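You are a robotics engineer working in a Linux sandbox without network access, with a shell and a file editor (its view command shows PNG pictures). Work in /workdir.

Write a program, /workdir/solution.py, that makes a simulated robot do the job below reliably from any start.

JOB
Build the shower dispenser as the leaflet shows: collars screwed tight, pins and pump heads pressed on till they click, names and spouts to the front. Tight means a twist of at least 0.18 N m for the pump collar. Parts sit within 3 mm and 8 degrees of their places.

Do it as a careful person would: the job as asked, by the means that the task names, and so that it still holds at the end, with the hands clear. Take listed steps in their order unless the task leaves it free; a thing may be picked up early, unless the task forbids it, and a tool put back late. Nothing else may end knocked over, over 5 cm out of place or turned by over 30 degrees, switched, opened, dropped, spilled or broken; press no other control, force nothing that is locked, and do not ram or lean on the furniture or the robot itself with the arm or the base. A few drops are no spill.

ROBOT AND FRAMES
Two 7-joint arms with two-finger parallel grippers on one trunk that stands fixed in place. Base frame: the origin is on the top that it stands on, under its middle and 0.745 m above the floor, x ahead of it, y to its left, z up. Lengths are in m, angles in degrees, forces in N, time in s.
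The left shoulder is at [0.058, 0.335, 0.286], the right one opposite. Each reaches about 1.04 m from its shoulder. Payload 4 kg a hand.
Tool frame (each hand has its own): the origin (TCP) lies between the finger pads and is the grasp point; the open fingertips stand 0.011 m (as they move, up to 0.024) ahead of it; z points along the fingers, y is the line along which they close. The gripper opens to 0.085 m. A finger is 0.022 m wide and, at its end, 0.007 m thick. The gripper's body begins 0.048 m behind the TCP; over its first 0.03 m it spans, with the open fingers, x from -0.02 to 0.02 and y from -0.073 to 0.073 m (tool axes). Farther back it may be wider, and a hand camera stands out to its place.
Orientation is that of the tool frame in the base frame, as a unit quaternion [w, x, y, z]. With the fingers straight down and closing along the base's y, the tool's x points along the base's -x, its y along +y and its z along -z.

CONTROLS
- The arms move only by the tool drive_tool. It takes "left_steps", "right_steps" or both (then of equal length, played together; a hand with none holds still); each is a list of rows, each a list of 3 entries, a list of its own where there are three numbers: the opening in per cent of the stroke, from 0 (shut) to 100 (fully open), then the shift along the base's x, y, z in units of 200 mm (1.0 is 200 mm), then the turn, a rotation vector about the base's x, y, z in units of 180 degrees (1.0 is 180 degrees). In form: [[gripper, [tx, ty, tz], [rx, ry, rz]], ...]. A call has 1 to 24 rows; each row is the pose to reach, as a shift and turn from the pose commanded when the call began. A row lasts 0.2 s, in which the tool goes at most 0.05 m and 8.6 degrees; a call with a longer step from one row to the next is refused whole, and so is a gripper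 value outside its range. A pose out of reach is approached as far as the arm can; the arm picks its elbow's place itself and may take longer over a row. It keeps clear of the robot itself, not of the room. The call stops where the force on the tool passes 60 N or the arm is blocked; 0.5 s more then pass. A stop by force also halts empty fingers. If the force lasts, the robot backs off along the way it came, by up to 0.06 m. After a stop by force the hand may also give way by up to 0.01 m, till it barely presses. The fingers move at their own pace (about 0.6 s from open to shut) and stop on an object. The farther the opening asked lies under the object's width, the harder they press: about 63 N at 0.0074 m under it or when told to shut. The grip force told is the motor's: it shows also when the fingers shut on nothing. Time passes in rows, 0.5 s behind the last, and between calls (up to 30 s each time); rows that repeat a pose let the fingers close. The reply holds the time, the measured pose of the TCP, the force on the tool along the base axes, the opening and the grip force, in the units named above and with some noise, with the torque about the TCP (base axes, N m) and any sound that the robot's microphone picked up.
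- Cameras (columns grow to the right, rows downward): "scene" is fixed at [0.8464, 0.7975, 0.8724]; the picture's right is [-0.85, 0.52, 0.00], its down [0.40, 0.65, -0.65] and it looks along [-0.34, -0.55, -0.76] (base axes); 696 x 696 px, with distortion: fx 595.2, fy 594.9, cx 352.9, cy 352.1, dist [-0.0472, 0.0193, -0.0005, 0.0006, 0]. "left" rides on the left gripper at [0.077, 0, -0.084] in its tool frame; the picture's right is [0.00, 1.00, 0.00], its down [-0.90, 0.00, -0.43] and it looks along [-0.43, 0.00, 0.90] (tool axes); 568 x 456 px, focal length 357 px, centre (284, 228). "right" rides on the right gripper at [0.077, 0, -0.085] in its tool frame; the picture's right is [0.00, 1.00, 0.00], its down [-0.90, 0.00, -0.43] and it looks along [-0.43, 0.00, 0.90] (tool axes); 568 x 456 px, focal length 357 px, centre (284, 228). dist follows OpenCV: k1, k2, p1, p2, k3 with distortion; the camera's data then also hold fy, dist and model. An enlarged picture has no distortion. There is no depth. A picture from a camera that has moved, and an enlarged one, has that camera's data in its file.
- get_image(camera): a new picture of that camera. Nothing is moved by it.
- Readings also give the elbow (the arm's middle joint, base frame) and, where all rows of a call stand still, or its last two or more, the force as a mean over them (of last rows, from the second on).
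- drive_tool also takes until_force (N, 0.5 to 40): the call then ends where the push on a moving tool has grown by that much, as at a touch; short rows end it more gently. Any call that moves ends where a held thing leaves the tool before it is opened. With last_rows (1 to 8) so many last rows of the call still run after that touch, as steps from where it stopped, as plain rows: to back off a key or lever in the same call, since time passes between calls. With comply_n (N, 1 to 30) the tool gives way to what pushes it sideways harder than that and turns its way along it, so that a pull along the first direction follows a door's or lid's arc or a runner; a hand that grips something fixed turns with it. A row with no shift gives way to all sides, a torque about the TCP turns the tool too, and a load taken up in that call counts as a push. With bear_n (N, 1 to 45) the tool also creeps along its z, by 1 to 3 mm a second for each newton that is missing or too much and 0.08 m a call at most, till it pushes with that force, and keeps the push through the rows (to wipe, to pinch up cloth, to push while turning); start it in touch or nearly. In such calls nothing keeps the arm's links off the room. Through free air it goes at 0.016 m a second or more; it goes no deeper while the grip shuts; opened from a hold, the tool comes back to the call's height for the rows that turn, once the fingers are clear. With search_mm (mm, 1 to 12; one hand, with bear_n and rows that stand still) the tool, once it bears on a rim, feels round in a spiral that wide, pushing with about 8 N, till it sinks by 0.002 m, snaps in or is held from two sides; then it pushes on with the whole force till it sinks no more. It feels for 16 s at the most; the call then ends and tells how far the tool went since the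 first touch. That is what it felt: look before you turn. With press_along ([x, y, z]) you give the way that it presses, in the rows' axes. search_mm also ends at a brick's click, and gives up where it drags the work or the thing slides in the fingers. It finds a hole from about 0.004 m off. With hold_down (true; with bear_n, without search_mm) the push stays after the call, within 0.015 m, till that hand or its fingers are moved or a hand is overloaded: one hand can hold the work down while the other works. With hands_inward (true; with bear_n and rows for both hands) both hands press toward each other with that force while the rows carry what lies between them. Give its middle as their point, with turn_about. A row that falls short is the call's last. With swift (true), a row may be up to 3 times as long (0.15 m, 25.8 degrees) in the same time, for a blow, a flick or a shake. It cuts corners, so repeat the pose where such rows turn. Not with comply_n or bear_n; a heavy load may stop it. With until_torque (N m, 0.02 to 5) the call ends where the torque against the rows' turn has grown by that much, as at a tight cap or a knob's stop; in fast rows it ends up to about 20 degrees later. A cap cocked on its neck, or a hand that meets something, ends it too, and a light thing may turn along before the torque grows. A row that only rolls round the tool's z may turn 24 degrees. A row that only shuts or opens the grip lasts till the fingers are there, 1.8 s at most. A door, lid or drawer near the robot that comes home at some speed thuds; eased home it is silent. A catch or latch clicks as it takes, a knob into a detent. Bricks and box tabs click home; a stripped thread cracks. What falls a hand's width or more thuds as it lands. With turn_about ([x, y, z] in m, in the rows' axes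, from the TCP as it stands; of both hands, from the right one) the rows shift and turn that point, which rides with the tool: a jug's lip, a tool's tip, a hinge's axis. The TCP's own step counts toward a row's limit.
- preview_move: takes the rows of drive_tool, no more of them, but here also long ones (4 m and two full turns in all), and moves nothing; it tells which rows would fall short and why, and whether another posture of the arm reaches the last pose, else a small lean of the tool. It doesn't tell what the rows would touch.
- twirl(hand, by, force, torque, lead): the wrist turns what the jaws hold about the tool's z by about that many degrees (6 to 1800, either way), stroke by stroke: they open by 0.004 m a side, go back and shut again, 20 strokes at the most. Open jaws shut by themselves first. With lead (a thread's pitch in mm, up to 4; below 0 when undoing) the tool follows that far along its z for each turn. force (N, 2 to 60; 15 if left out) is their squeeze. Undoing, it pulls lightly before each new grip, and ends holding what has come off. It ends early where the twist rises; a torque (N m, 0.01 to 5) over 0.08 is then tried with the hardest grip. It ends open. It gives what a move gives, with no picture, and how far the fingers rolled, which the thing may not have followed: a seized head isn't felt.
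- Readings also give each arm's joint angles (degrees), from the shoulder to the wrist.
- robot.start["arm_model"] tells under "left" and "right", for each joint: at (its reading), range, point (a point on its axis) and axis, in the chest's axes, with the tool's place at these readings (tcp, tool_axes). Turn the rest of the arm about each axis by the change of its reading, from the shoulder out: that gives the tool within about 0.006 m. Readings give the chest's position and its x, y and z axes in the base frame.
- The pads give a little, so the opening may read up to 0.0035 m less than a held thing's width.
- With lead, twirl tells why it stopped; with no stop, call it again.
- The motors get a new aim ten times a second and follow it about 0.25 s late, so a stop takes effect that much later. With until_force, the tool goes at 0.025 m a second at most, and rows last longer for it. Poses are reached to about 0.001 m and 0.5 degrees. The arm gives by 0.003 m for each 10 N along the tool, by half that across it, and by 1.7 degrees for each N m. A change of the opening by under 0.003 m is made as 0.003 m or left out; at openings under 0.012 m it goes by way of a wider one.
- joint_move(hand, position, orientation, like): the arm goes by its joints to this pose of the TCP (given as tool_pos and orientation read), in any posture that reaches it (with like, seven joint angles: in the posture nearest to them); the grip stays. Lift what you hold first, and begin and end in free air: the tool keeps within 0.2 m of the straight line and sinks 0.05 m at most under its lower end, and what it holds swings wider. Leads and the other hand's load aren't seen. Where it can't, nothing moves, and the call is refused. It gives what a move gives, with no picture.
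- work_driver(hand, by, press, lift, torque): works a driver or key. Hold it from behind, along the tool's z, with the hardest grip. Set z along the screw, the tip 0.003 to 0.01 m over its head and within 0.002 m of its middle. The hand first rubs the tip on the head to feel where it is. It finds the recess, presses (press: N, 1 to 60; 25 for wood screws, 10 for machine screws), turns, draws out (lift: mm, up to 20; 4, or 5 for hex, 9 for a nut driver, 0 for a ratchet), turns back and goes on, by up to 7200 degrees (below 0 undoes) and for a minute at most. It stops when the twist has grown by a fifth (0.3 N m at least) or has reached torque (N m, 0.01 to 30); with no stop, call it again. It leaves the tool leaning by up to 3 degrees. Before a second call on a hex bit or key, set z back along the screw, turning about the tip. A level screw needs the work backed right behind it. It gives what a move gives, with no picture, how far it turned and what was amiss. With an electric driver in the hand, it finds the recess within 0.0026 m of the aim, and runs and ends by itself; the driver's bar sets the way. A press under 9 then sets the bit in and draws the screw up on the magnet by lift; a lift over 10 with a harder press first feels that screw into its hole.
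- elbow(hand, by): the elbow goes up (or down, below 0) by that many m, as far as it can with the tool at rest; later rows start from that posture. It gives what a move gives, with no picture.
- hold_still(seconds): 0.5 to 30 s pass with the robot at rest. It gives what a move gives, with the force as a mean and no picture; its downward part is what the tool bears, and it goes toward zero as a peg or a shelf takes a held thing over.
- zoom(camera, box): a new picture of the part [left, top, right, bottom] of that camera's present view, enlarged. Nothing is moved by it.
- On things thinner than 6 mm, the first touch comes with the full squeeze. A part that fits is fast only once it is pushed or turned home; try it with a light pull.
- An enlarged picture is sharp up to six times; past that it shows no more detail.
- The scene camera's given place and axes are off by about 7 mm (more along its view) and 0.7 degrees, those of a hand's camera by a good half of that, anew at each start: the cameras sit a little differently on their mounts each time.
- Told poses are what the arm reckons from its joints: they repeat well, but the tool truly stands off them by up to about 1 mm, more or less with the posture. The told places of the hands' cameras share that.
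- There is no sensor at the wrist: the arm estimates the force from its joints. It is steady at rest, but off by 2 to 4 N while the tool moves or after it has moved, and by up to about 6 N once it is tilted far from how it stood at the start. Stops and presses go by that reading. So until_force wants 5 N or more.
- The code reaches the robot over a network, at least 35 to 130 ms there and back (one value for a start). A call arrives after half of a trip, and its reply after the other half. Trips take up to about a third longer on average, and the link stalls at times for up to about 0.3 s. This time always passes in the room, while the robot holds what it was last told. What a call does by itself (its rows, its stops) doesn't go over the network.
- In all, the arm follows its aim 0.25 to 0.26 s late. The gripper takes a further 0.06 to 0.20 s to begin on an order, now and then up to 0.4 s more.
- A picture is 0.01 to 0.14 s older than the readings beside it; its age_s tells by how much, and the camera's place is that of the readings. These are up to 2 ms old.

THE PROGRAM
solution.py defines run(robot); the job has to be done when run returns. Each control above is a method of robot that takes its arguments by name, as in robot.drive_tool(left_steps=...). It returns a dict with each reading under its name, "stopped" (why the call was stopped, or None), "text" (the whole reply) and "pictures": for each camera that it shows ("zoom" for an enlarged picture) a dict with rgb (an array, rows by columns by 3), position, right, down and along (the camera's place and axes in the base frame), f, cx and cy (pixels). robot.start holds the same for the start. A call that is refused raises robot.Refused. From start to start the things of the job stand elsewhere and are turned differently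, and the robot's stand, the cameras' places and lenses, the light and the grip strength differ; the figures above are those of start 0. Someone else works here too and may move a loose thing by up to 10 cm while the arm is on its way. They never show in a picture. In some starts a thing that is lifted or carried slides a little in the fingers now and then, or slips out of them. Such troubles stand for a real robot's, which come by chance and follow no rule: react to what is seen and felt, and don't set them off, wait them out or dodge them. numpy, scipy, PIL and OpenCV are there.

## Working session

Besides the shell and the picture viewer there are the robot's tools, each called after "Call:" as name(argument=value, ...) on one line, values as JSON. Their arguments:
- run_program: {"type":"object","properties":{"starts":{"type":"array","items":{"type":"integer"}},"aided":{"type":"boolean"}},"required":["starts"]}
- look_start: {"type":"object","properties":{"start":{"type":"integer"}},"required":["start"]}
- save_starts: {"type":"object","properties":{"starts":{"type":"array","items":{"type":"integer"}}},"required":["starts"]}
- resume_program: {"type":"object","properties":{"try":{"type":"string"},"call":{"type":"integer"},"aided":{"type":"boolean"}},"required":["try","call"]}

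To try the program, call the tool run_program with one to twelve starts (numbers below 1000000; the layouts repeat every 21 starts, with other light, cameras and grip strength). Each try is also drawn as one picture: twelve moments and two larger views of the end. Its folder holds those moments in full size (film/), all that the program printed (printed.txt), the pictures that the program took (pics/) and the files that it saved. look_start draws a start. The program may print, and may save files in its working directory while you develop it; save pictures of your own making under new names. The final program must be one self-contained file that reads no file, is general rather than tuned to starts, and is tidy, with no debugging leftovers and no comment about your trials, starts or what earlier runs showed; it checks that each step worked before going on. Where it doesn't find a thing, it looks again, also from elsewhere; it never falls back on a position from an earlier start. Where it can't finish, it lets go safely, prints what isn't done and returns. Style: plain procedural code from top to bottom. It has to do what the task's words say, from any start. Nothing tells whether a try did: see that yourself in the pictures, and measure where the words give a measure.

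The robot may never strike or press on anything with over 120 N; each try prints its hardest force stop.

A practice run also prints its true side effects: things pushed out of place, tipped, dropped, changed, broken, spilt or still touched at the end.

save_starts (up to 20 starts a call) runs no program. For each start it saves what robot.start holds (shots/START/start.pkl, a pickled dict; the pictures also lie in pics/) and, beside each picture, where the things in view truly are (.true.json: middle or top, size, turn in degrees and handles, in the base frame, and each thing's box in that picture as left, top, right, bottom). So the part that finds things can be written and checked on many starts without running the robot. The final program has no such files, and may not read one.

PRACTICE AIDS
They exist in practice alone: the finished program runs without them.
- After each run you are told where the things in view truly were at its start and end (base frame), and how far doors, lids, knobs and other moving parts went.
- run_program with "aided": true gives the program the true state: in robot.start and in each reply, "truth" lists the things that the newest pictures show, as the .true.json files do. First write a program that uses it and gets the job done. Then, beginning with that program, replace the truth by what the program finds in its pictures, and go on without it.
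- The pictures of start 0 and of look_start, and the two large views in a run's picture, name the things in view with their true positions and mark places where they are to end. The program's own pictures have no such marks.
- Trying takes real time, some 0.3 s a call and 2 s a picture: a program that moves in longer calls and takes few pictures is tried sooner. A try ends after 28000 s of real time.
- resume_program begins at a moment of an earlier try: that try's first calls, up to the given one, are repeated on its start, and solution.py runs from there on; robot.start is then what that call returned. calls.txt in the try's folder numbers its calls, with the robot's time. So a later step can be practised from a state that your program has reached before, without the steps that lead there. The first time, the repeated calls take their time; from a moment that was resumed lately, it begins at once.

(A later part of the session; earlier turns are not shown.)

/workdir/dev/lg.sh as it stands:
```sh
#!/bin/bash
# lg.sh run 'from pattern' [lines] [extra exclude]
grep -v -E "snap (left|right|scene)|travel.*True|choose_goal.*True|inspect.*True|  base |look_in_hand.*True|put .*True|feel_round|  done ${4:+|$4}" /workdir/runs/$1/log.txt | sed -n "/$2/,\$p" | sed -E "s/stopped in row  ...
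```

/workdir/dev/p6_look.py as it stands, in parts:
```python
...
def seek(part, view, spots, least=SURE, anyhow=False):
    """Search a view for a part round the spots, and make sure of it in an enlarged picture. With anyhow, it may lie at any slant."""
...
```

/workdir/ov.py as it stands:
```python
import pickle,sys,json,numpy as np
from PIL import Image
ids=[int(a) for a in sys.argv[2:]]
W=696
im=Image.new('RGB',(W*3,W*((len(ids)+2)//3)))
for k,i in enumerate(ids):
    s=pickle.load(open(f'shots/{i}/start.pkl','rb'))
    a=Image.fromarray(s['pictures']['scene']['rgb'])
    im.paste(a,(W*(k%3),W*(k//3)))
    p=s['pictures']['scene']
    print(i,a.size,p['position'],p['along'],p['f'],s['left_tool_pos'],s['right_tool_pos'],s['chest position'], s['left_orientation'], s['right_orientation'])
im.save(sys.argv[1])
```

```bash
cd /workdir; dev/lg.sh 020_start11 "===== second pin" 400 'recognise |look_from|short' | sed '/FAILED/q' | head -50 | cut -c1-150
```

```text
 515 739.0 ===== second pin
 515 739.0 plan second pin ('left', '5.7', 22.0, 'W[206.6 267.9 28.5 180. -15.4 44.6]', 'W[ 13.2 -217.5 28.6 180. -15. 60. ]', '0.0', True) cpu12.2
 520 759.6 inspected 0.0 way1 W[198. 261.7 7.3 175.2 89.4 32.8]
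 521 759.6 seek second pin left arr(15, 3) 0.72 True -> False
 521 759.6 inspect second pin left -> False
 525 766.2 seek second pin scene arr(28, 3) 0.72 True -> False
 526 766.2 recognise_anyhow second pin scene [426.36 83.8 130.61] -> (0.00,None,None)
 526 766.2 seek second pin scene arr(6, 3) 0.72 True -> False
 529 766.2 recognise_anyhow second pin scene [790.65 -70.89 8.04] -> (0.10,way-1,W[371.8 147.6 -0.8 0.2 1.4 -0.3]) cpu1.3
 529 766.2 seek second pin scene arr(62, 3) 0.72 True -> False cpu2.3
 529 766.2 survey (second pin) True -> None cpu2.7
 532 774.9 seek second pin left arr(28, 3) 0.72 True -> False
 532 774.9 seek second pin left arr(6, 3) 0.72 True -> False
 532 774.9 seek second pin left arr(62, 3) 0.72 True -> False
 535 778.3 seek second pin left arr(28, 3) 0.72 True -> False
 535 778.3 seek second pin left arr(6, 3) 0.72 True -> False
 535 778.3 seek second pin left arr(62, 3) 0.72 True -> False
 538 782.3 seek second pin left arr(28, 3) 0.72 True -> False
 538 782.3 seek second pin left arr(6, 3) 0.72 True -> False
 538 782.3 seek second pin left arr(62, 3) 0.72 True -> False
 541 786.6 seek second pin left arr(28, 3) 0.72 True -> False
 543 786.6 recognise_anyhow second pin left [362.44 25.41 120.45] -> (0.88,way-1,W[ 2.2 -94.3 103.4 0.1 0.9 -45. ]) cpu2.2
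 543 786.6 seek second pin left arr(6, 3) 0.72 True -> True cpu2.5
 543 786.6 find second pin -> True cpu6.2
 543 786.6 plan second pin ('left', '2.4', 31.0, 'W[ 2.4 -94.6 128.9 179.2 0.5 -105. ]', 'W[ 0. 100. 120.5 180. 0. -30. ]', '0.0', False)
 547 796.7 inspected 0.0 None None
 549 796.7 recognise_anyhow second pin left [414.4 77.38 127.45] -> (0.00,None,None)
 550 796.7 recognise_anyhow second pin left [218.44 78.91 29. ] -> (0.27,way-1,W[-136.7 -144.1 22.7 179.5 33.2 -30.3]) cpu1.3
 550 796.7 seek second pin left arr(15, 3) 0.72 True -> False cpu1.8
 550 796.7 inspect second pin left -> False cpu1.9
 553 805.9 seek second pin scene arr(28, 3) 0.72 True -> False
 554 805.9 recognise_anyhow second pin scene [426.36 83.8 130.61] -> (0.00,None,None)
 554 805.9 seek second pin scene arr(6, 3) 0.72 True -> False
 557 805.9 recognise_anyhow second pin scene [790.65 -70.89 8.04] -> (0.11,way-1,W[ 372.1 148.1 -0.7 -0.3 -0.7 -150.3]) cpu1.3
 557 805.9 seek second pin scene arr(62, 3) 0.72 True -> False cpu2.3
 557 805.9 survey (second pin) True -> None cpu2.8
 560 814.3 seek second pin left arr(28, 3) 0.72 True -> False
 563 814.3 recognise_anyhow second pin left [427.49 86.05 130.25] -> (0.74,way-1,W[ 8.8 3.9 121. 0.8 3.6 165.4]) cpu3.0
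 564 814.3 recognise_anyhow second pin left [361.43 25.5 124.31] -> (0.88,way-1,W[ 2.9 -97. 105.3 -0.1 -0.6 150.1]) cpu1.6
 564 814.3 seek second pin left arr(6, 3) 0.72 True -> True cpu4.9
 564 814.3 find second pin -> True cpu7.9
 564 814.3 plan second pin ('left', '2.2', 31.0, 'W[ 3.1 -97.2 130.8 179.6 0.4 -89.9]', 'W[ 0. 100. 120.5 180. 0. -60. ]', '0.0', False)
 567 824.2 inspected 0.0 None None
 569 824.2 recognise_anyhow second pin left [217.11 79.26 29. ] -> (0.05,way-1,W[-138.6 -147.6 27.2 -178.2 44.5 -14.7]) cpu1.2
 570 824.2 recognise_anyhow second pin left [425.49 69.54 119.05] -> (0.00,None,None) cpu1.3
 571 824.2 recognise_anyhow second pin left [355.8 0.32 117.4 ] -> (0.86,way-1,W[ 0.6 -111.1 119.7 163.4 28.7 -118.1]) cpu2.4
 571 824.2 seek second pin left arr(15, 3) 0.72 True -> True cpu5.4
 571 824.2 inspect second pin left -> False cpu5.5
 571 824.2 plan second pin ('left', '6.8', 31.0, 'W[ -0.6 -93.7 127.4 180. 42.3 93.7]', 'W[ 4.9 -231.8 26.3 -180. -15. -120. ]', '0.7', True) cpu14.4
 574 853.4 inspected 0.0 None None
```

```bash
cd /workdir; grep -n -E "thud|heard" runs/020_start11/log.txt | sed -E 's/  +/ /g' | cut -c1-110 | head -20; grep -E "pin" runs/020_start11/log.txt | head -14 | cut -c1-150; dev/lg.sh 020_start11 "===== first pin" 400 'recognise |look_from|short' | sed '/===== second/q' | cut -c1-150; ls runs/020_start11 | grep -v pkl
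```

```text
290: 251 319.6 ## drive_tool {'heard': 'thud'} [0.3, -1.0, 0.0] 0.0481 0.1
433: 404 567.9 ## drive_tool {'heard': 'thud'} [-0.3, -0.7, -0.8] 0.0244 0.1
524: 506 732.2 ## drive_tool {'heard': 'snap'} [-2.0, 1.7, 12.3] 0.0 29.7
1773:1246 2186.1 ## drive_tool {'heard': 'thud'} [1.6, 0.5, -0.4] 0.0032 0.1
3254:2270 4284.6 ## drive_tool {'heard': 'snap'} [-2.4, -0.5, 18.6] 0.0255 38.7
3282:2304 4320.2 ## drive_tool {'heard': 'snap'} [-3.9, -0.1, 22.0] 0.0255 39.0
  47   45.6     recognise first pin scene [708.73 102.07  29.  ] 15.52 -> (0.87,way1,W[197.9 209.7   7.5 179.6  89.7 -29.2]) cpu0.3
  47   45.6    seek first pin scene arr(28, 3) 0.72 False -> True cpu0.4
  48   45.6     recognise second pin scene [741.73 141.94  19.5 ] 15.52 -> (0.85,way1,W[ 196.9  261.4    7.5   -4.    89.9 -139.7]) cpu0.2
  48   45.6    seek second pin scene arr(28, 3) 0.72 False -> True cpu0.5
  54   45.6  first pin W[ 197.9  209.7    7.5 -180.    89.7  -28.8] [1] False
  54   45.6  second pin W[ 196.9  261.4    7.5    0.    89.9 -135.7] [1] False
 387  523.6  ===== first pin
 387  523.6  plan first pin ('left', '4.0', 48.5, 'W[ 202.4  208.8   26.8 -179.7    0.2 -119.1]', 'W[ 153.8   18.1   26.2 -179.9   -0.1   -0. ]', '0.0
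 392  550.5  inspect first pin left -> True cpu0.1
 393  550.5  plan first pin ('left', '3.9', 48.5, 'W[ 200.8  205.3   26.8  179.9    0.2 -118.9]', 'W[ 153.8   18.1   26.2 -179.9   -0.1   -0. ]', '0.0
 400  561.0  take first pin leg -> True cpu0.1
 402  565.7    INJECT first pin u0.40 W[ 191.5  125.7   81.3 -136.5   89.6   61.1]
 404  567.9   travel left W[ 153.5   18.    65.6 -179.9   -0.1   -0. ] first pin -> False cpu0.1
 404  567.9  put first pin leg -> False cpu0.1
 387 523.6 ===== first pin
 387 523.6 plan first pin ('left', '4.0', 48.5, 'W[ 202.4 208.8 26.8 -179.7 0.2 -119.1]', 'W[ 153.8 18.1 26.2 -179.9 -0.1 -0. ]', '0.0', True) cpu19.1
 392 550.5 inspected 0.92 way1 W[197.6 207.2 8.2 -49.3 89.9 101.7]
 393 550.5 plan first pin ('left', '3.9', 48.5, 'W[ 200.8 205.3 26.8 179.9 0.2 -118.9]', 'W[ 153.8 18.1 26.2 -179.9 -0.1 -0. ]', '0.0', True)
 396 554.8 last look 0.89 0.86 (0.26, 0.20)
 400 561.0 take first pin leg -> True
 402 565.7 INJECT first pin u0.40 W[ 191.5 125.7 81.3 -136.5 89.6 61.1]
 404 567.9 ## drive_tool {'heard': 'thud'} [-0.3, -0.7, -0.8] 0.02 0.1
 404 567.9 travel left W[ 153.5 18. 65.6 -179.9 -0.1 -0. ] first pin -> False
 404 567.9 put first pin leg -> False
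 410 576.4 recognise_anyhow first pin scene [738.85 141.93 43.96] -> (0.86,way-1,W[201.2 261.8 23.9 -85. 81.8 139.5]) cpu2.7
 410 576.4 seek first pin scene arr(28, 3) 0.72 True -> True cpu3.1
 410 576.4 survey (first pin) True -> None cpu3.1
 410 576.4 find first pin -> True cpu3.1
 410 576.4 plan first pin ('left', '12.1', 31.0, 'W[ 194.6 243.4 38.8 -146.5 -25. 28.6]', 'W[ -0. -116.9 112.8 -180. 60. -90. ]', '6.8', False) cpu3.4
 415 592.4 inspected 0.50 way0 W[203. 247.9 23.8 -0. -0.2 44.1]
 416 592.4 seek first pin left arr(15, 3) 0.72 True -> False
 416 592.4 inspect first pin left -> False
 422 599.6 recognise_anyhow first pin scene [738.85 141.93 43.96] -> (0.86,way-1,W[201.1 261.8 23.4 87.2 78.2 -48.1]) cpu2.8
 422 599.6 seek first pin scene arr(28, 3) 0.72 True -> True cpu3.1
 422 599.6 survey (first pin) True -> None cpu3.2
 422 599.6 find first pin -> True cpu3.2
 422 599.6 plan first pin ('left', '12.8', 31.0, 'W[ 194.5 242.1 39.8 -146.5 -25.1 28.6]', 'W[ -0. -118.6 113.8 -180. 60. -90. ]', '5.8', False) cpu3.
 426 614.0 inspected 0.47 way0 W[203. 247.8 23.8 -0. -0.2 44.2]
 429 614.0 recognise_anyhow first pin left [740.41 132.84 34.9 ] -> (0.89,way-1,W[ 199.7 260.5 13.9 -173.6 85.3 48.6]) cpu2.1
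 429 614.0 seek first pin left arr(15, 3) 0.72 True -> True cpu2.4
 429 614.0 inspect first pin left -> False cpu2.5
 429 614.0 plan first pin ('left', '3.8', 22.0, 'W[ 207.4 267.4 34.3 -180. -4.7 42.1]', 'W[153.8 26.4 27.1 179.9 -0.1 90. ]', '0.0', True) cpu21.6
 435 646.3 inspected 0.88 way-1 W[198.8 262.9 10.4 147.1 89.2 11.7]
 436 646.3 plan first pin ('left', '5.8', 22.0, 'W[208.2 272.2 31.7 180. -15.7 44.6]', 'W[153.8 28. 28.7 179.8 -15.1 90. ]', '0.0', True)
 439 651.0 last look 0.97 0.93 (0.68, 0.08)
 443 656.7 take first pin leg -> True
 453 671.5 plan first pin ('left', '11.4', 31.0, 'W[153.8 -7.4 23.6 179.7 -60.1 90.3]', 'W[ -0. -83.9 116.8 180. 30. 90. ]', '7.2', False) cpu1.6
 459 680.2 inspected 0.95 way1 W[154.3 14.2 7.6 167.4 89.2 77.2]
 460 680.2 plan first pin ('left', '11.5', 31.0, 'W[154.2 -7.9 23.4 179.7 -60.8 90.1]', 'W[ -0. -83.9 116.8 180. 30. 90. ]', '7.2', False) cpu1.6
 463 685.5 last look 0.96 1.0 (0.66, 0.06)
 467 691.5 take first pin leg -> True
 469 694.0 REFUSED joint_move it found no way there; nothing moved
 477 705.1 MOVED drive_tool locking bar [ 0. -4. 91.] -> [ 1. -2. 91.] tilt 0 0 yaw 45.0 45.0 in tool [ -7. 0. -16.] dist 92
 483 710.2 push_home left 14 -> False
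 492 717.1 measured W[ 0.3 -100.6 101.4 -0.7 1.9 -89.9] 0.95
 500 725.0 measured W[ 0.1 -101.5 100.8 -0.3 1.7 -89.6] 0.98
 501 726.8 come_upright first pin 107.50 0 -> (left,W[ 0.2 -101.8 131.2 180. -0. 89.9])
 503 729.8 ## drive_tool {'stopped': 'the force on the tool changed by as much as was asked; the commanded pose now li'} [-1.4, 0.6, 0.3] 0.0 32.3
 506 732.2 ## drive_tool {'heard': 'snap'} [-2.0, 1.7, 12.3] 0.0 29.7
 507 733.1 push_home left 52 -> True
 509 735.4 press first pin -> None
 515 739.0 measured W[ 0.2 -100.9 95.3 -0.4 0.7 -89.4] 0.98
 515 739.0 ===== second pin
calls.txt
film
film.png
log.txt
pics
printed.txt
solution.py
texts.txt
```

```bash
cd /workdir; python - <<'E'
from PIL import Image
a=[Image.open(f'shots/{s}/pics/000_scene.png').convert('RGB') for s in (0,11)]
m=Image.new('RGB',(1392,696));m.paste(a[0],(0,0));m.paste(a[1],(696,0));m.save('m.png')
E
```

```text
(no output)
```

View /workdir/m.png

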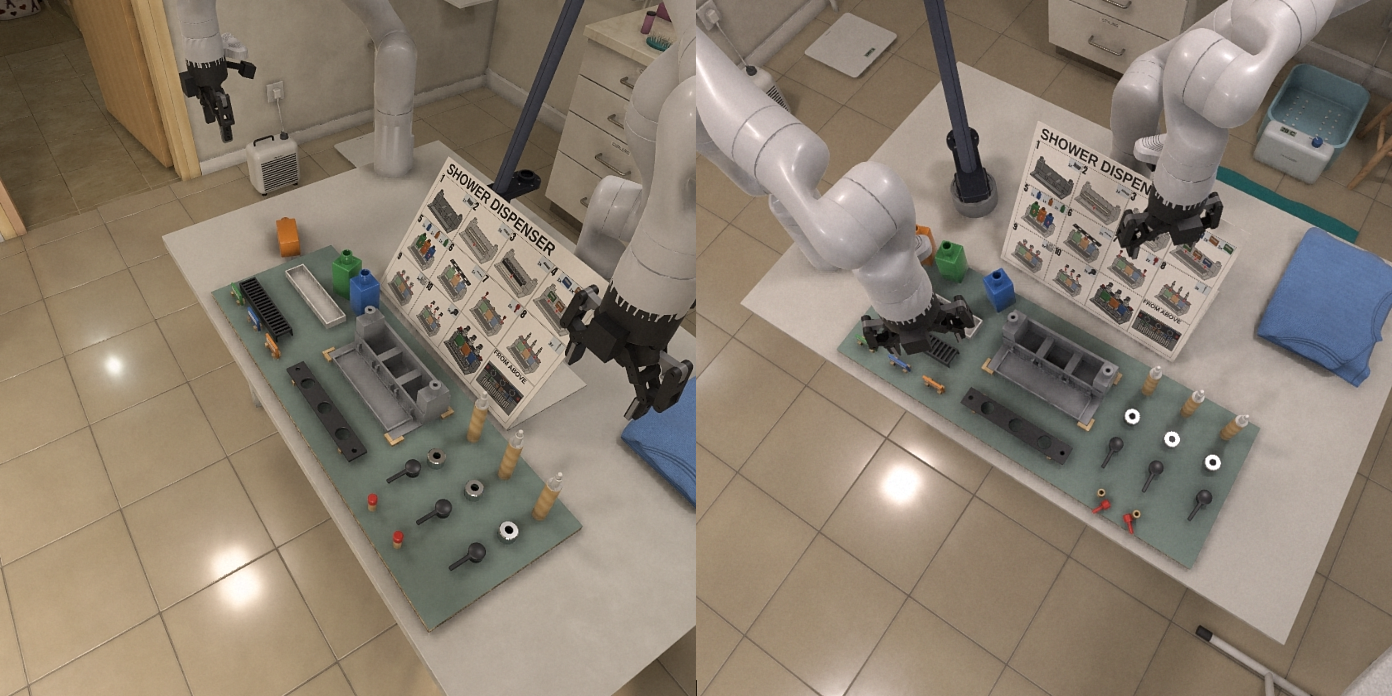

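```bash
cd /workdir; for s in 1:orange 7:orange 8:green 8:blue 13:green 14:green; do r=${s%:*}; c=${s#*:}; echo "--- $s"; dev/lg.sh 020_start$r "===== pump $c\|===== pump of the $c" 3000 'recognise|look_from|short|seek.*False|survey|travel|heard' | sed '/FAILED/q' | sed -n '/INJECT/,$p' | sed -E "s/pump $c bottle//; s/^ *[0-9]+ //" | head -16 | cut -c1-125; done
```

```text
--- 1:orange
891.6 INJECT  u0.54 W[ 4.5 121.8 234.1 0. -0.2 -0.6]
892.7 MOVED drive_tool dosing pump [ 4. 123. 202.] -> [ -2. 125. 63.] tilt 0 6 yaw 91.0 94.0 in tool [ -3. 7. 139.] dist 200
893.7 MOVED drive_tool dosing pump [ -2. 125. 63.] -> [-97. 143. 1.] tilt 6 94 yaw 94.0 -136.0 in tool [-16. 95. 62.] dist 28
893.7 put  leg -> False
900.1 TRUTH unknown dosing pump [-97. 143. 1.] -136.0 94 off 217
1325.0 find  -> False cpu351.0
1325.0 FAILED  None
--- 7:orange
1095.5 INJECT  u0.53 W[ 15.7 161.2 231.4 -0.3 0.5 -17. ]
1096.5 MOVED drive_tool dosing pump [ 15. 161. 199.] -> [ 10. 161. 63.] tilt 0 4 yaw 76.0 78.0 in tool [ -1. 3. 136.] dist 19
1097.7 MOVED drive_tool dosing pump [ 10. 161. 63.] -> [-40. 130. 8.] tilt 4 85 yaw 78.0 -63.0 in tool [-10. 57. 56.] dist 25
1097.7 put  leg -> False
1102.7 TRUTH unknown dosing pump [-40. 130. 8.] -63.0 85 off 73
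1298.5 REFUSED joint_move it found no way there; nothing moved
1353.3 seek  left arr(35, 3) 0.62 True -> True cpu13.1
1353.3 find  -> True cpu212.4
1353.3 plan  ('left', '2.1', 28.0, 'W[ 28.2 171.1 126.3 -179.9 -0.1 -0.3]', 'W[ 0. -0. 139.4 180. 0. -0. ]', '0.0', False)
1371.8 inspected 0.29 way1 W[-11.1 153.1 10.6 1.1 84.8 24.9]
1371.8 inspect  left -> False cpu13.1
1634.0 seek  left arr(35, 3) 0.62 True -> True cpu18.8
1634.0 find  -> True cpu214.0
1634.0 plan  ('right', '9.0', 30.0, 'W[ -60.5 119.6 32.8 -179.9 -38. 27.7]', 'W[ -35.3 -255.9 24.4 180. 4.9 -120. ]', '0.7', 
1671.3 inspected 0.60 way1 W[ -68.3 116.2 10.4 -0.3 84.6 -154.6]
1671.3 inspect  right -> False cpu14.3
--- 8:green
661.9 INJECT  u0.24 W[ -3.7 179.9 232.9 0.1 -0.2 44.5]
662.9 MOVED drive_tool dosing pump [ -4. 179. 200.] -> [ -5. 187. 62.] tilt 0 7 yaw 40.0 29.0 in tool [ -6. -4. 138.] dist 19
663.8 MOVED drive_tool dosing pump [ -5. 187. 62.] -> [ 15. 232. 7.] tilt 7 85 yaw 29.0 -49.0 in tool [-18. -46. 55.] dist 26
663.8 MOVED drive_tool pump collar [ 31. 257. 9.] -> [ 39. 253. 9.] tilt 0 0 yaw 45.0 40.0 in tool [ 9. -3. 0.] dist 266
663.8 put  leg -> False
669.5 TRUTH unknown dosing pump [ 15. 232. 7.] -49.0 85 off 94
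669.5 TRUTH unknown pump collar [ 39. 253. 9.] 40.0 0 off 10
877.4 seek  left arr(6, 3) 0.62 True -> True cpu11.7
877.4 find  -> True cpu196.6
877.4 plan  ('left', '2.4', 28.0, 'W[ -33.3 176.1 158.8 -177. -3.5 -45.4]', 'W[ 0. -62. 139.4 180. 0. -30. ]', '0.0', False)
904.2 inspected 0.17 way1 W[-73.8 205.2 9.8 0.6 85.3 89.1]
904.2 inspect  left -> False cpu16.2
1278.8 seek  left arr(6, 3) 0.62 True -> True cpu16.6
1278.8 find  -> True cpu343.7
1278.8 plan  ('left', '11.2', 22.0, 'W[ 68.1 115.2 35.8 179.9 -47.2 -77.6]', 'W[ -1. -235.6 31.3 179.9 34.8 -120. ]', '0.0', 
1336.3 inspected 0.16 way-1 W[ 73.6 88. 34.9 -174.2 13.2 -77.6]
--- 8:blue
2023.2 INJECT  u0.05 W[-30.4 323.7 231.5 0.1 -0.3 43.3]
2024.6 MOVED drive_tool dosing pump [-30. 323. 200.] -> [-24. 302. 56.] tilt 0 28 yaw 44.0 49.0 in tool [ 19. 11. 143.] dist 
2025.6 put  leg -> False
2032.1 TRUTH unknown dosing pump [-24. 302. 56.] 49.0 28 off 302
2462.1 find  -> False cpu382.9
2462.1 FAILED  None
--- 13:green
706.1 INJECT  u0.86 W[ 7.8 -21.3 237.4 0. 0. 6.4]
707.1 MOVED drive_tool dosing pump [ 8. -21. 205.] -> [ -1. -15. 157.] tilt 0 10 yaw 6.0 5.0 in tool [-6. 9. 48.] dist 109
708.3 MOVED drive_tool dosing pump [ -1. -15. 157.] -> [-48. -8. 36.] tilt 10 126 yaw 5.0 59.0 in tool [-12. 46. 121.] dist 2
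708.3 put  leg -> False
714.5 TRUTH unknown dosing pump [-48. -8. 36.] 59.0 126 off 185
1106.8 find  -> False cpu343.2
1106.8 FAILED  None
--- 14:green
3944.6 INJECT  u0.59 W[ 14.1 75.7 230.8 0.5 1. -17.9]
3945.8 MOVED drive_tool dosing pump [ 14. 75. 199.] -> [ -6. 100. 143.] tilt 1 33 yaw 72.0 76.0 in tool [ 1. -30. 57.] dist 1
3946.7 MOVED drive_tool dosing pump [ -6. 100. 143.] -> [ 21. 146. 9.] tilt 33 85 yaw 76.0 -105.0 in tool [ 51. -14. 134.] di
3946.7 put  leg -> False
3951.5 TRUTH unknown dosing pump [ 21. 146. 9.] -105.0 85 off 86
3951.5 seek  scene arr(35, 3) 0.72 True -> True cpu15.0
3951.5 find  -> True cpu15.1
3951.5 plan  None cpu1.6
3978.9 inspected 0.83 way1 W[ -8.7 154. 11.3 1.7 85.9 167.5]
3978.9 plan  None cpu1.6
3988.0 ## drive_tool {'stopped': 'the force on the tool passed its limit at 69 N (the readings are from after the '} [0.5, -0
3994.9 inspected 0.84 way1 W[ -9. 154.2 11.4 -1.2 86.2 164.8]
3994.9 plan  None cpu1.7
3994.9 plan head blue bottle ('left', '2.8', 42.0, 'W[ 89.8 176.3 28.2 179.9 0. -149.4]', 'W[ 78.7 -322.9 28. 179.9 0. -150. 
4004.2 inspected 0.95 way0 W[ 90.7 175.7 0.6 0.1 0. 0.3]
4004.2 plan head blue bottle ('left', '2.7', 42.0, 'W[ 90.7 175.7 28.2 179.9 0. -149.7]', 'W[ 78.7 -322.9 28. 179.9 0. -150. 
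```

```bash
cd /workdir; cat dev/dv.py dev/ov.py; for s in 1:891 7:1095 8:661 8:2023 13:706 14:3944; do r=${s%:*}; t=${s#*:}; awk -v t=$t '$2>t && $2<t+420' runs/020_start$r/log.txt | grep -E "snap (scene|left|right) #[0-9]+ f(3|[4-9])[0-9][0-9]$" | head -5 | awk '{printf "%s %s %s|",$4,$5,$6}'; echo; done
```

```text
import itertools,numpy as np,cv2,pickle,glob,sys,time
from scipy.spatial.transform import Rotation
from PIL import Image
np.set_printoptions(precision=2,suppress=True,linewidth=170)
for _f in sorted(glob.glob('/workdir/dev/p[1-9]*.py')): exec(compile(open(_f).read(),_f,'exec'))
def load(d,n,ks=None):
    D=pickle.load(open(f'{d}/{n}.pkl','rb'))
    return [dict(as_view(p,D['hand']),r=D['r']) for k,p in enumerate(D['pics']) if ks is None or k in ks]
def draw(view,items,others=(),s=1):
    im=cv2.resize(view['rgb'],None,fx=s,fy=s,interpolation=cv2.INTER_CUBIC)
    for body,T in items:
        X,px,n,o,i=edge_points(view,body,T,others)
        for p,oo in zip((px+.5)*s-.5,o): cv2.circle(im,tuple(int(round(a*16)) for a in p),8,(255,255,0) if oo else (255,0,255),-1,cv2.LINE_8,4)
    return im
def mont(ims,cols,out='/workdir/m.png',scale=1):
    h=max(i.shape[0] for i in ims);w=max(i.shape[1] for i in ims)
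    M=np.zeros((h*((len(ims)+cols-1)//cols),w*cols,3),'u1')
    for k,i in enumerate(ims): M[k//cols*h:k//cols*h+i.shape[0],k%cols*w:k%cols*w+i.shape[1]]=i
    if scale!=1: M=cv2.resize(M,None,fx=scale,fy=scale,interpolation=cv2.INTER_AREA)
    Image.fromarray(M).save(out)
def six(T): return np.r_[T[:3,3],Rotation.from_matrix(T[:3,:3]).as_euler('xyz',degrees=True)]
def joint(items,reaches,eye='left',fixeye=False):
    """items: list of dict(views, make(params)->shape, par{}, free[], T, spread)"""
    for reach in reaches:
        n=6+sum(6+len(it.get('free',[])) for it in items);H=np.zeros((n,n));g=np.zeros(n);k=6;st=[]
        H[:6,:6]=np.diag(np.array([10,10,10,.02,.02,.02])**-2.)*(1e12 if fixeye else 1)
        for it in items:
            free=it.get('free',[]);par=it.get('par',{});b=it['make'](**par);T=it['T'];m=6+len(free);db=[]
            for f in free:
                for e in (.002,-.002):
                    b2=it['make'](**dict(par,**{f:par[f]+e}))
                    if len(b2['P'])==len(b['P']):break
                else: b2=b
                db.append((b2,e))
            ws=[]
            for v in it['views']:
                X,way,e,w,idx=edge_rows(v,b,T,reach,it.get('others',()))
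                if not len(X):continue
                C=camera(v);wl=way@C[:3,:3]
                J=np.zeros((len(X),n));J[:,:6]=-np.c_[wl,np.cross(apply(inverse(C),X),wl)]
                J[:,k:k+6]=np.c_[way,np.cross(X-T[:3,3],way)]
                for j,(b2,eps) in enumerate(db):
                    out=unit(X-apply(T,b['P'][idx]))
                    J[:,k+6+j]=((((b2['P']-b['P'])[idx]@T[:3,:3].T)+out*(b2['radius']-b['radius'])[idx,None])*way).sum(1)/eps
                ww=w/(.35+.5*reach)**2;H+=J.T@(J*ww[:,None]);g+=J.T@(ww*e);ws.append(np.c_[w,e])
            sp=np.array(it.get('spread',[5]*6),float);sp[3:]=np.radians(sp[3:])
            H[k:k+m,k:k+m]+=np.diag(np.r_[np.maximum(sp,1e-6),np.full(len(free),1.)]**-2);k+=m
            ws=np.vstack(ws);st.append((round(np.minimum(ws[:,0]*2.5,1).mean(),2).item(),round(np.sqrt((ws[:,0]*ws[:,1]**2).sum()/ws[:,0].sum()),3).item()))
        x=np.linalg.solve(H,g);sd=np.sqrt(np.diag(np.linalg.inv(H)));EYES[eye]=EYES.get(eye,np.eye(4))@nudge(np.eye(4),x[:6]);k=6
        for it in items:
            it['T']=nudge(it['T'],x[k:k+6]);k+=6;it['sd']={}
            for f in it.get('free',[]): it['par'][f]+=x[k];it['sd'][f]=sd[k];k+=1
    print('eye',six(EYES[eye]),st)
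    for it in items: print('  ',it.get('name',''),six(it['T']),' '.join('%s=%.2f(%.2f)'%(f,it['par'][f],it['sd'][f]) for f in it.get('free',[])))
import warnings;warnings.filterwarnings('ignore')
def rundir(r): return '/workdir/runs/'+r if isinstance(r,str) and not r.startswith('/') else r
def getv(r,n,restore=True):
    D=pickle.load(open('%s/v%03d.pkl'%(rundir(r),n),'rb'));rgb=cv2.imdecode(D['jpg'],1)
    v=dict(D['view'],rgb=rgb,like={},soft=cv2.GaussianBlur(np.sqrt(rgb.astype(np.float32)+12)*20,(0,0),0.8))
    if 'cast' not in v:
        v['cast']=0
        if CASTS.get('run')!=r:
            CASTS.clear();CASTS['run']=r
            for k in range(9,nlast(r),5):
                E=pickle.load(open('%s/v%03d.pkl'%(rundir(r),k),'rb'));white_balance(dict(E['view'],rgb=cv2.imdecode(E['jpg'],1)))
        white_balance(v)
    if restore:
        s=D['state'];EYES.clear();EYES.update(s['EYES']);FIXED.clear();FIXED.update(s['FIXED']);WORK[:]=s['WORK'];ARMS.update(s['ARMS']);STATE.update(reply=D['reply'],busy=s['busy'])
        PARTS[:]=kit()
        PARTS.extend(new_part('tube','tube','wood') for _ in s['parts'][len(PARTS):])
        for p,q in zip(PARTS,s['parts']): p.update({k:x for k,x in q.items() if k not in('place',)},rest=None if q['rest'] is None else p['rests'][min(q['rest'][0],len(p['rests'])-1)] if q['rest'] else p['anyhow'])
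    return v
def nlast(r): return len(glob.glob(rundir(r)+'/v*.pkl'))
def W(T): return six(inverse(WORK)@T).round(1)
def P(name): return [p for p in PARTS if p['name'].startswith(name)][0]
def log(*a): print(*a)
def _s(T): return W(T) if isinstance(T,np.ndarray) else ('way%d'%([i for k in KINDS.values() for i,w in enumerate(k['rests']) if w is T]+[-1])[0] if T else None)
# ov.py run:view,view ... [cN] [raw] [sX] -> montage with the known parts drawn (state as of the NEXT view if there is one)
exec(open('/workdir/dev/dv.py').read())
ims=[];raw='raw' in sys.argv;cols=int(([a[1:] for a in sys.argv if a[0]=='c' and a[1:].isdigit()]+[3])[0]);sc=float(([a[1:] for a in sys.argv if a[0]=='s' and a[1].isdigit()]+[1])[0])
for a in sys.argv[1:]:
    if ':' not in a: continue
    r,ks=a.split(':')
    for k in ks.split(','):
        k=int(k);k=k if k>0 else nlast(r)+k+1
        v=getv(r,k)
        if k<nlast(r): getv(r,k+1)
        items=[(p['body'],p['pose']) for p in PARTS if p['pose'] is not None]+[(BASE,WORK)]+[(p['body'],v['tool']@p['grip']) for p in PARTS if p['grip'] is not None and 'tool' in v]
        im=v['rgb'].copy() if raw else draw(v,items,[x for x in standing()])
        cv2.putText(im,'%s #%d'%(r[-7:],k),(4,14),0,.45,(255,0,0),1);ims.append(im)
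mont(ims,min(cols,len(ims)),scale=sc)
scene #193 f958|left #217 f357|left #222 f866|left #223 f874|left #224 f852|
scene #269 f705|left #290 f357|left #291 f956|left #292 f859|left #293 f930|
scene #150 f919|left #177 f357|left #180 f961|left #181 f952|left #182 f772|
scene #707 f919|left #733 f357|left #735 f981|left #736 f946|left #737 f914|
scene #149 f726|left #177 f357|left #178 f934|left #179 f897|left #180 f614|
scene #1009 f958|left #1020 f461|left #1021 f357|left #1022 f484|left #1023 f357|
```

```bash
cd /workdir; python dev/ov.py 020_start1:217 020_start7:290 020_start8:177,733 020_start13:177 020_start14:1020 c3 raw
```

```text
(no output)
```

View /workdir/m.png

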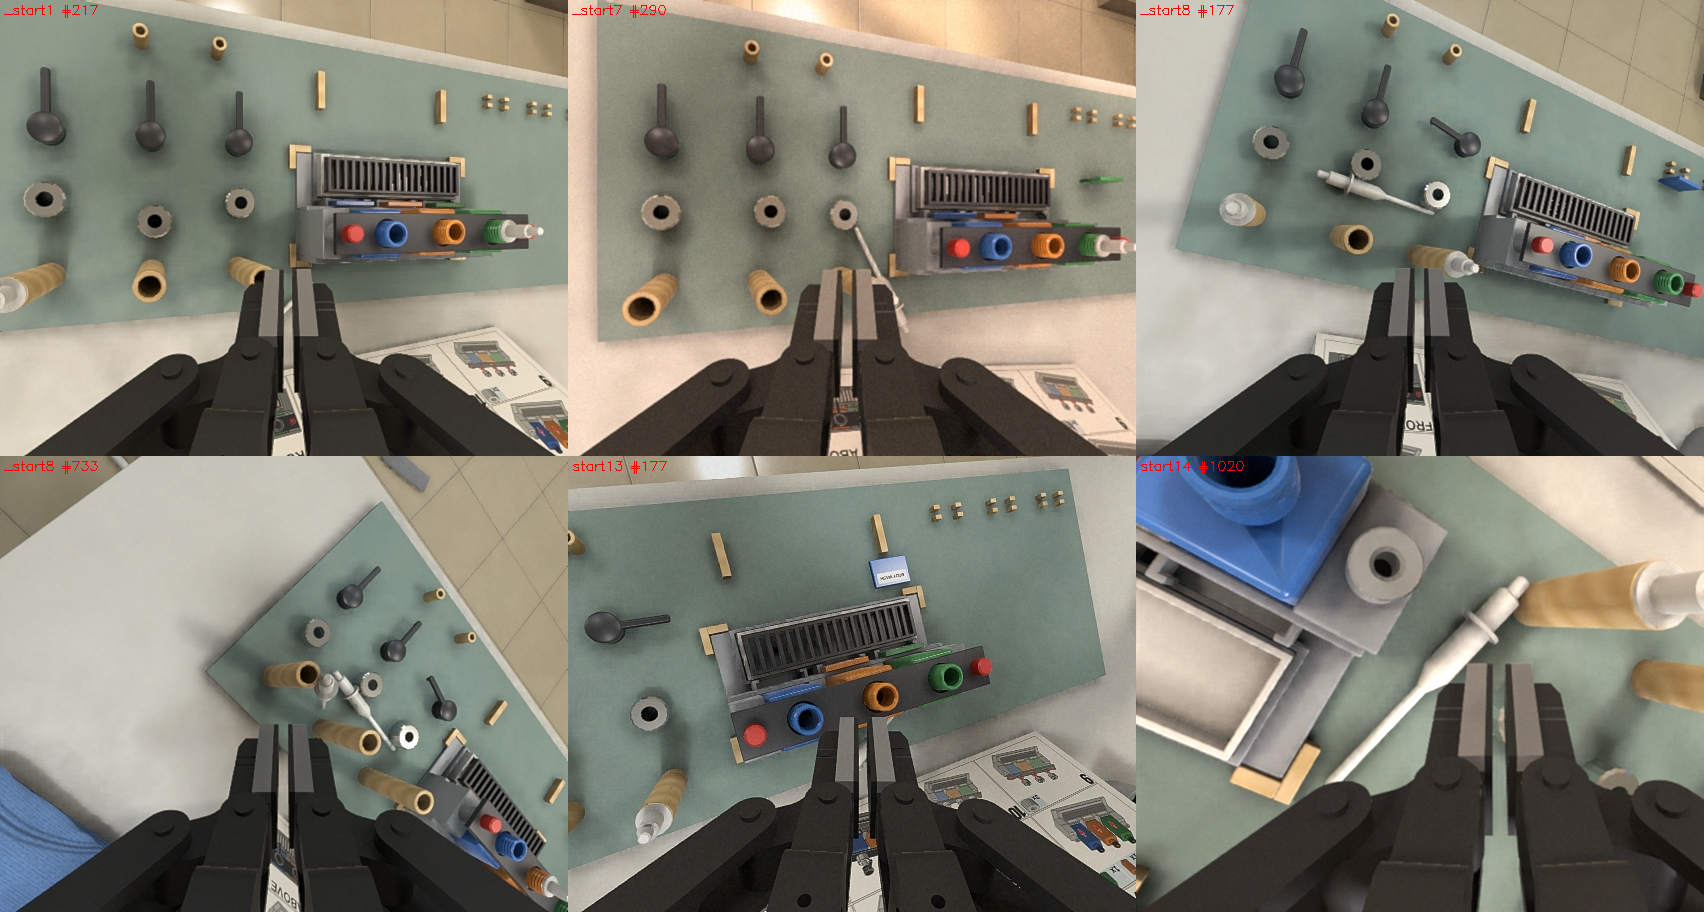

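```bash
cd /workdir; cat > dev/fl.sh <<'E'
#!/bin/bash
# fl.sh run 'header regex' lines : condensed log of one part from its first drop on
dev/lg.sh $1 "===== $2" 5000 'recognise|look_from|short|seek.*False|survey|travel|heard|last look|stroke|inspect .*False|take .*True|find .*True|put .*False' | sed -E '/FAILED/q; 2,${/=====/q}' | sed -E "s/^ *[0-9]+ //; s/(pump|collar|head) (green|orange|blue) bottle/\1 \2/; s/drive_tool //; s/ cpu.*//; s/ yaw.*//; s/(\.[0-9])[0-9]/\1/g; s/'//g; s/([0-9])\.[0-9]? /\1 /g" | head -${3:-20} | cut -c1-120
E
chmod +x dev/fl.sh; for s in "1:collar.*blue" "5:collar.*orange" "11:collar.*green" "20:collar.*blue"; do echo "--- $s"; dev/fl.sh 020_start${s%:*} "${s#*:}" 26; done
```

```text
--- 1:collar.*blue
1655 ===== collar blue
1655 plan collar blue (left, 10.0, 45.0, W[ 376 375 11 -179 -59 -2.3], W[ 4 69 120 180 30 60 ], 1.3, False)
1665 inspected 0 way2 W[ 376 352 2 136 89 -137.6]
1690 seek collar blue scene arr(36, 3) 0 True -> True
1690 plan collar blue (left, 4.2, 36.0, W[ 57 -9 58 178 0 2.4], W[ -4 -212 34 180 0 -60 ], 0.0, True)
1727 inspected 0 way-1 W[ 65 -18 43 174 84 -96.2]
1727 seek collar blue left arr(15, 3) 0 True -> True
1727 plan collar blue (left, 2.9, 36.0, W[ 68 34 65 -170 0 -0 ], W[ -0 -218 31 180 0 -60 ], 0.0, True)
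1747 inspected 0 way-1 W[69 27 46 1 83 91.3]
1747 plan collar blue (left, 2.8, 36.0, W[ 69 35 64 -173 0 -0.1], W[ -0 -218 31 180 0 -60 ], 0.0, True)
1757 take collar blue leg -> False
1757 plan collar blue (left, 11.5, 45.0, W[ 77 50 63 136 -43 -53.4], W[ 7 75 119 180 30 60 ], 1.7, False) c
1769 inspected 0 way-1 W[ 70 27 46 -14 81 76.7]
1769 seek collar blue left arr(15, 3) 0 True -> True
1769 plan collar blue (left, 14.2, 45.0, W[ 76 97 56 140 -41 -62.9], W[ 0 76 114 180 60 90 ], 3.2, False)
1796 inspected 0 way-1 W[ 72 75 53 -173 65 -82.5]
1796 plan collar blue (left, 12.8, 45.0, W[ 72 100 54 179 -68 -89.8], W[ -5 51 117 -180 45 -120 ], 2.7, Fal
1818 inspected 0 way-1 W[ 72 76 55 180 61 -90.8]
1818 seek collar blue left arr(15, 3) 0 True -> True
1818 plan collar blue (left, 16.3, 45.0, W[ 63 104 49 179 -76 -89.6], W[ -7 49 114 -180 60 -120 ], 3.9, Fal
1848 inspected 0 way-1 W[ 62 84 56 -179 40 -89.7]
1848 seek collar blue left arr(15, 3) 0 True -> True
1848 plan collar blue (left, 6.2, 39.0, W[ 67 52 64 163 0 -115.6], W[ 4 69 120 180 -30 -120 ], 1.3, False) 
1876 inspected 0 way-1 W[ 63 60 42 -2 37 -90.1]
1876 seek collar blue left arr(15, 3) 0 True -> True
1876 plan collar blue (left, 14.2, 45.0, W[ 72 -16 65 141 -36 -63.8], W[ -11 42 114 -180 45 -120 ], 5.3, Fal
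--- 5:collar.*orange
2679 ===== collar orange
2679 plan collar orange (left, 3.9, 45.0, W[ 31 237 29 -179 0 -21.3], W[ -0 0 122 180 0 60 ], 0.0, False)
2692 inspected 0 way0 W[ 32 240 1 0 -0 44.8]
2692 TRUTH unknown pump collar [ 31 240 12.] 144 0 off 112
2692 plan collar orange (left, 2.6, 45.0, W[ 32 240 29 -179 0 -15.2], W[ -0 0 122 180 0 -30 ], 0.0, False)
2712 ## {stopped: the force on the tool changed by as much as was asked; the commanded pose now l} [0.6, -0.7, 1.7] 0 47
2715 plan collar orange (left, 2.6, 45.0, W[ -1 -2 121 179 0 -30 ], W[ -0 0 122 180 0 -30 ], 0.0, False)
2721 measured W[ 0 -1 102 0 0 28.8] 0.8
2724 plan collar orange (left, 2.6, 45.0, W[ 0 -1 129 180 0 -31.2], W[ 0 0 122 180 0 -30 ], 0.0, False)
2730 MOVED dosing pump [-1 -1 78.] -> [-2 -3 78.] tilt 0 0
2735 TRUTH unknown dosing pump [ -1 -2 146.] 34 1 off 67
2735 TRUTH unknown refill bottle [ -1 -1 125.] 46 1 off 68
2740 ## {stopped: the force on the tool changed by as much as was asked; the commanded pose now l} [0.7, -1.3, 1.8] 0 38
2741 MOVED dosing pump [-3 -2 78.] -> [-1 -3 78.] tilt 2 1
2741 MOVED pump collar [ -3 -1 111.] -> [ -1 -3 110.] tilt 2 1
2742 MOVED dosing pump [-1 -3 78.] -> [-1 0 78.] tilt 1 0
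2742 MOVED pump collar [ -1 -3 110.] -> [ -1 -1 110.] tilt 1 0
2743 plan collar orange (left, 2.6, 45.0, W[ -3 -1 122 -180 -0 -30 ], W[ -0 -0 122 180 0 -30 ], 0.0, False)
2748 measured W[ -0 -0 100 0 0 29.8] 0.8
2751 plan collar orange (left, 2.6, 45.0, W[ -0 -0 127 -179 0 -30.2], W[ -0 0 122 180 0 -30 ], 0.0, False)
2758 MOVED dosing pump [-1 0 78.] -> [-2 -3 78.] tilt 0 1
2758 MOVED pump collar [ -1 -1 110.] -> [ -2 -3 111.] tilt 0 1
2762 TRUTH unknown refill bottle [ -1 -1 127.] 45 1 off 70
2765 ## {stopped: the force on the tool changed by as much as was asked; the commanded pose now li} [-0.4, -0.4, -1.2] 0
2782 ## {the left tool went since the first touch: [0.0, 0.0, -0.0]} [-2.3, -2.1, 8.4] 0 46.6
2782 MOVED dosing pump [ -7 -5 124.] -> [-10 -2 122.] tilt 1 5
--- 11:collar.*green
2779 ===== collar green
2779 plan collar green (left, 2.6, 45.0, W[ 27 175 27 -180 -0 129.8], W[ -0 -62 122 180 0 90 ], 0.0, False)
2786 inspected 0 way0 W[ 27 174 -0 0 0 41 ]
2786 plan collar green (left, 2.6, 45.0, W[ 27 174 27 -180 -0 131 ], W[ -0 -62 122 180 0 120 ], 0.0, False)
2789 MOVED pump collar [ 28 173 9.] -> [-20 217 9.] tilt 0 0
2790 TRUTH unknown pump collar [-20 217 9.] 52 0 off 64
2792 take collar green leg -> False
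2792 plan collar green (left, 2.8, 45.0, W[ 27 174 27 -180 0 41 ], W[ -0 -62 122 180 0 120 ], 0.0, False)
2801 inspected 0 way0 W[ 26 176 -0 0 0 41 ]
2801 seek collar green left arr(15, 3) 0 True -> True
2801 plan collar green (left, 2.7, 45.0, W[-19 216 26 180 0 74.5], W[ -0 -62 122 180 0 30 ], 0.0, False)
2808 inspected 0 way0 W[-20 217 -0 -0 0 42.7]
2808 plan collar green (left, 2.7, 45.0, W[-20 217 26 180 0 102.7], W[ -0 -62 122 180 0 60 ], 0.0, False)
2815 inspected 0 way0 W[-21 216 -0 -0 0 43 ]
2815 seek collar green left arr(15, 3) 0 True -> True
2815 plan collar green (left, 10.7, 39.0, W[ 42 130 32 -158 19 91.7], W[ -0 -236 34 179 -30 30 ], 0.0, Tru
2849 inspected 0 way-1 W[ 33 107 23 -171 40 -72.7]
2849 seek collar green left arr(15, 3) 0 True -> True
2849 plan collar green (left, 10.8, 35.0, W[ 70 41 63 163 -15 -70.3], W[ 19 -225 23 179 45 29.9], 1.6, True) 
2879 inspected 0 way-1 W[ 62 46 38 1 33 -52.3]
2879 seek collar green left arr(15, 3) 0 True -> True
2879 plan collar green (left, 6.1, 36.0, W[ 63 56 59 -165 -0 0.2], W[ 2 -234 35 -180 0 120 ], 0.0, True)
2915 inspected 0 way-1 W[ 62 72 37 -179 72 90.6]
2915 plan collar green None
2930 inspected 0 way-1 W[ 63 74 46 -179 76 89.3]
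2930 seek collar green left arr(15, 3) 0 True -> True
--- 20:collar.*blue
1535 ===== collar blue
1535 plan collar blue (left, 2.6, 45.0, W[ 30 337 27 -179 0 48.8], W[ 0 62 122 180 0 30 ], 0.0, False)
1542 inspected 0 way0 W[ 30 338 -0 0 0 49.2]
1542 plan collar blue (left, 2.6, 45.0, W[ 30 338 27 -179 0 49.2], W[ 0 62 122 180 0 -0 ], 0.0, False)
1555 INJECT collar blue u0 W[ 18 100 160 0 -0 7.6]
1562 seek collar blue scene arr(29, 3) 0 True -> True
1562 plan collar blue (right, 14.4, 45.0, W[ 91 69 53 179 48 -0.1], W[ 14 62 114 180 -60 180 ], 1.4, False) 
1597 inspected 0 way-1 W[ 64 68 44 177 74 176.7]
1597 seek collar blue right arr(15, 3) 0 True -> True
1597 plan collar blue (left, 6.6, 45.0, W[ 70 113 36 149 -0 0.3], W[ 51 259 30 179 -0 -90 ], 0.0, True) c
1642 inspected 0 way-1 W[ 58 105 22 132 87 128.2]
1642 seek collar blue left arr(15, 3) 0 True -> True
1642 plan collar blue (left, 9.2, 45.0, W[ 76 49 58 158 -17 -84.1], W[ 51 267 28 -179 30 90.1], 0.0, True)
1674 inspected 0 way-1 W[ 73 36 52 -173 45 -60.2]
1674 seek collar blue left arr(15, 3) 0 True -> True
1674 plan collar blue (left, 5.0, 45.0, W[ 60 56 56 179 12 -2.6], W[ 51 255 30 -179 -14 90 ], 0.0, True)
1711 inspected 0 way-1 W[ 61 57 30 -2 58 177.3]
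1711 seek collar blue left arr(15, 3) 0 True -> True
1711 plan collar blue (left, 6.0, 36.0, W[ 77 -26 63 151 0 10.6], W[ 44 260 34 -179 -0 180 ], 0.0, True) cp
1745 inspected 0 way-1 W[ 74 -44 52 176 66 -80.4]
1745 seek collar blue left arr(15, 3) 0 True -> True
1745 plan collar blue (left, 5.2, 36.0, W[ 75 -26 63 154 0 9 ], W[ 58 260 34 179 0 -0 ], 0.0, True)
1758 inspected 0 way-1 W[ 69 -26 41 3 59 -81.2]
1758 seek collar blue left arr(15, 3) 0 True -> True
1758 plan collar blue (left, 6.7, 36.0, W[ 65 -45 63 150 13 4.3], W[ 49 260 35 179 15 -0 ], 0.0, True)
1785 inspected 0 way-1 W[ 69 -46 40 -0 61 -78.7]
```

```bash
cd /workdir; sed -i 's/; s\/(\[0-9\])\\.\[0-9\]? \/\\1 \/g//' dev/fl.sh; sed -i 's/s\/(\\.\[0-9\])\[0-9\]\/\\1\/g; //' dev/fl.sh; awk '$2>2700 && $2<2731' runs/020_start5/log.txt | grep -v snap | sed -E 's/  +/ /g; s/ of the / /; s/cpu.*//' | cut -c1-130; awk '$2>2786 && $2<2816' runs/020_start11/log.txt | grep -E "last look|snap|inspected" | sed -E 's/  +/ /g' | cut -c1-100
```

```text
1692 2702.6 take collar orange bottle leg -> True 
1694 2706.0 travel left W[ 0. -0.4 197.8 180. 0. -30. ] collar orange bottle -> True 
1697 2707.0 look_in_hand collar orange bottle left -> True 
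1697 2707.0 base [ 0.9 1.5 0.8 0.2 -0.2 0. ]
1697 2707.0 choose_goal collar orange bottle leg True -> True 
1699 2712.3 ## drive_tool {'stopped': 'stopped in row 14 (left hand): the force on the tool changed by as much as was asked; the c
1699 2712.3 short 8.155861616685513
1702 2715.9 put collar orange bottle leg -> True 
1702 2715.9 plan collar orange bottle ('left', '2.6', 45.0, 'W[ -1.3 -2.5 121.6 179.7 0. -30. ]', 'W[ -0. 0. 122.4 180. 0. -30. ]'
1704 2718.1 travel left W[ -1.1 -2.2 191.6 179.7 0. -30. ] -> True 
1710 2721.3 base [-0.1 -0.4 0.4 0. -0. 0. ]
1710 2721.3 measured W[ 0.1 -1.2 102.4 0.7 0.4 28.8] 0.8907169995249681
1711 2723.2 inspect collar orange bottle left -> True 
1713 2724.2 plan collar orange bottle ('left', '2.6', 45.0, 'W[ 0.4 -1.4 129.8 180. 0.9 -31.2]', 'W[ 0. 0. 122.4 180. 0. -30. ]', 
1716 2727.6 last look 0.9064647876548134 0.8207171314741036 (0.351741450697333, 0.04776133193873965)
1718 2730.7 MOVED drive_tool dosing pump [-1. -1. 78.] -> [-2. -3. 78.] tilt 0 0 yaw 34.0 33.0 in tool [-1. 2. 0.] dist 52
1557 2786.6 snap left #711 f835
1557 2786.6 inspected 0.8958459582348803 way0 W[ 27.7 174.2 -0.4 0. 0. 41. ]
1558 2786.6 snap left #712 f357
1561 2790.7 snap left #713 f830
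1561 2790.7 last look 0.008992015407659421 1.0 (0.06296720684248858, 0.006565668354462385)
1567 2801.3 snap left #714 f841
1567 2801.3 inspected 0.013202076048972824 way0 W[ 26.8 176.2 -0.4 0. 0. 41. ]
1568 2801.3 snap left #715 f357
1569 2801.3 snap left #716 f863
1574 2808.9 snap left #717 f683
1574 2808.9 inspected 0.876821177245566 way0 W[-20. 217.1 -0.6 -0.1 0. 42.7]
1575 2808.9 snap left #718 f357
1580 2815.9 snap left #719 f680
1580 2815.9 inspected 0.22828199860086318 way0 W[-21.2 216.8 -0.6 -0.1 0. 43. ]
1581 2815.9 snap left #720 f357
1582 2815.9 snap left #721 f834
1583 2815.9 snap left #722 f880
1584 2815.9 snap left #723 f830
1585 2815.9 snap left #724 f859
```

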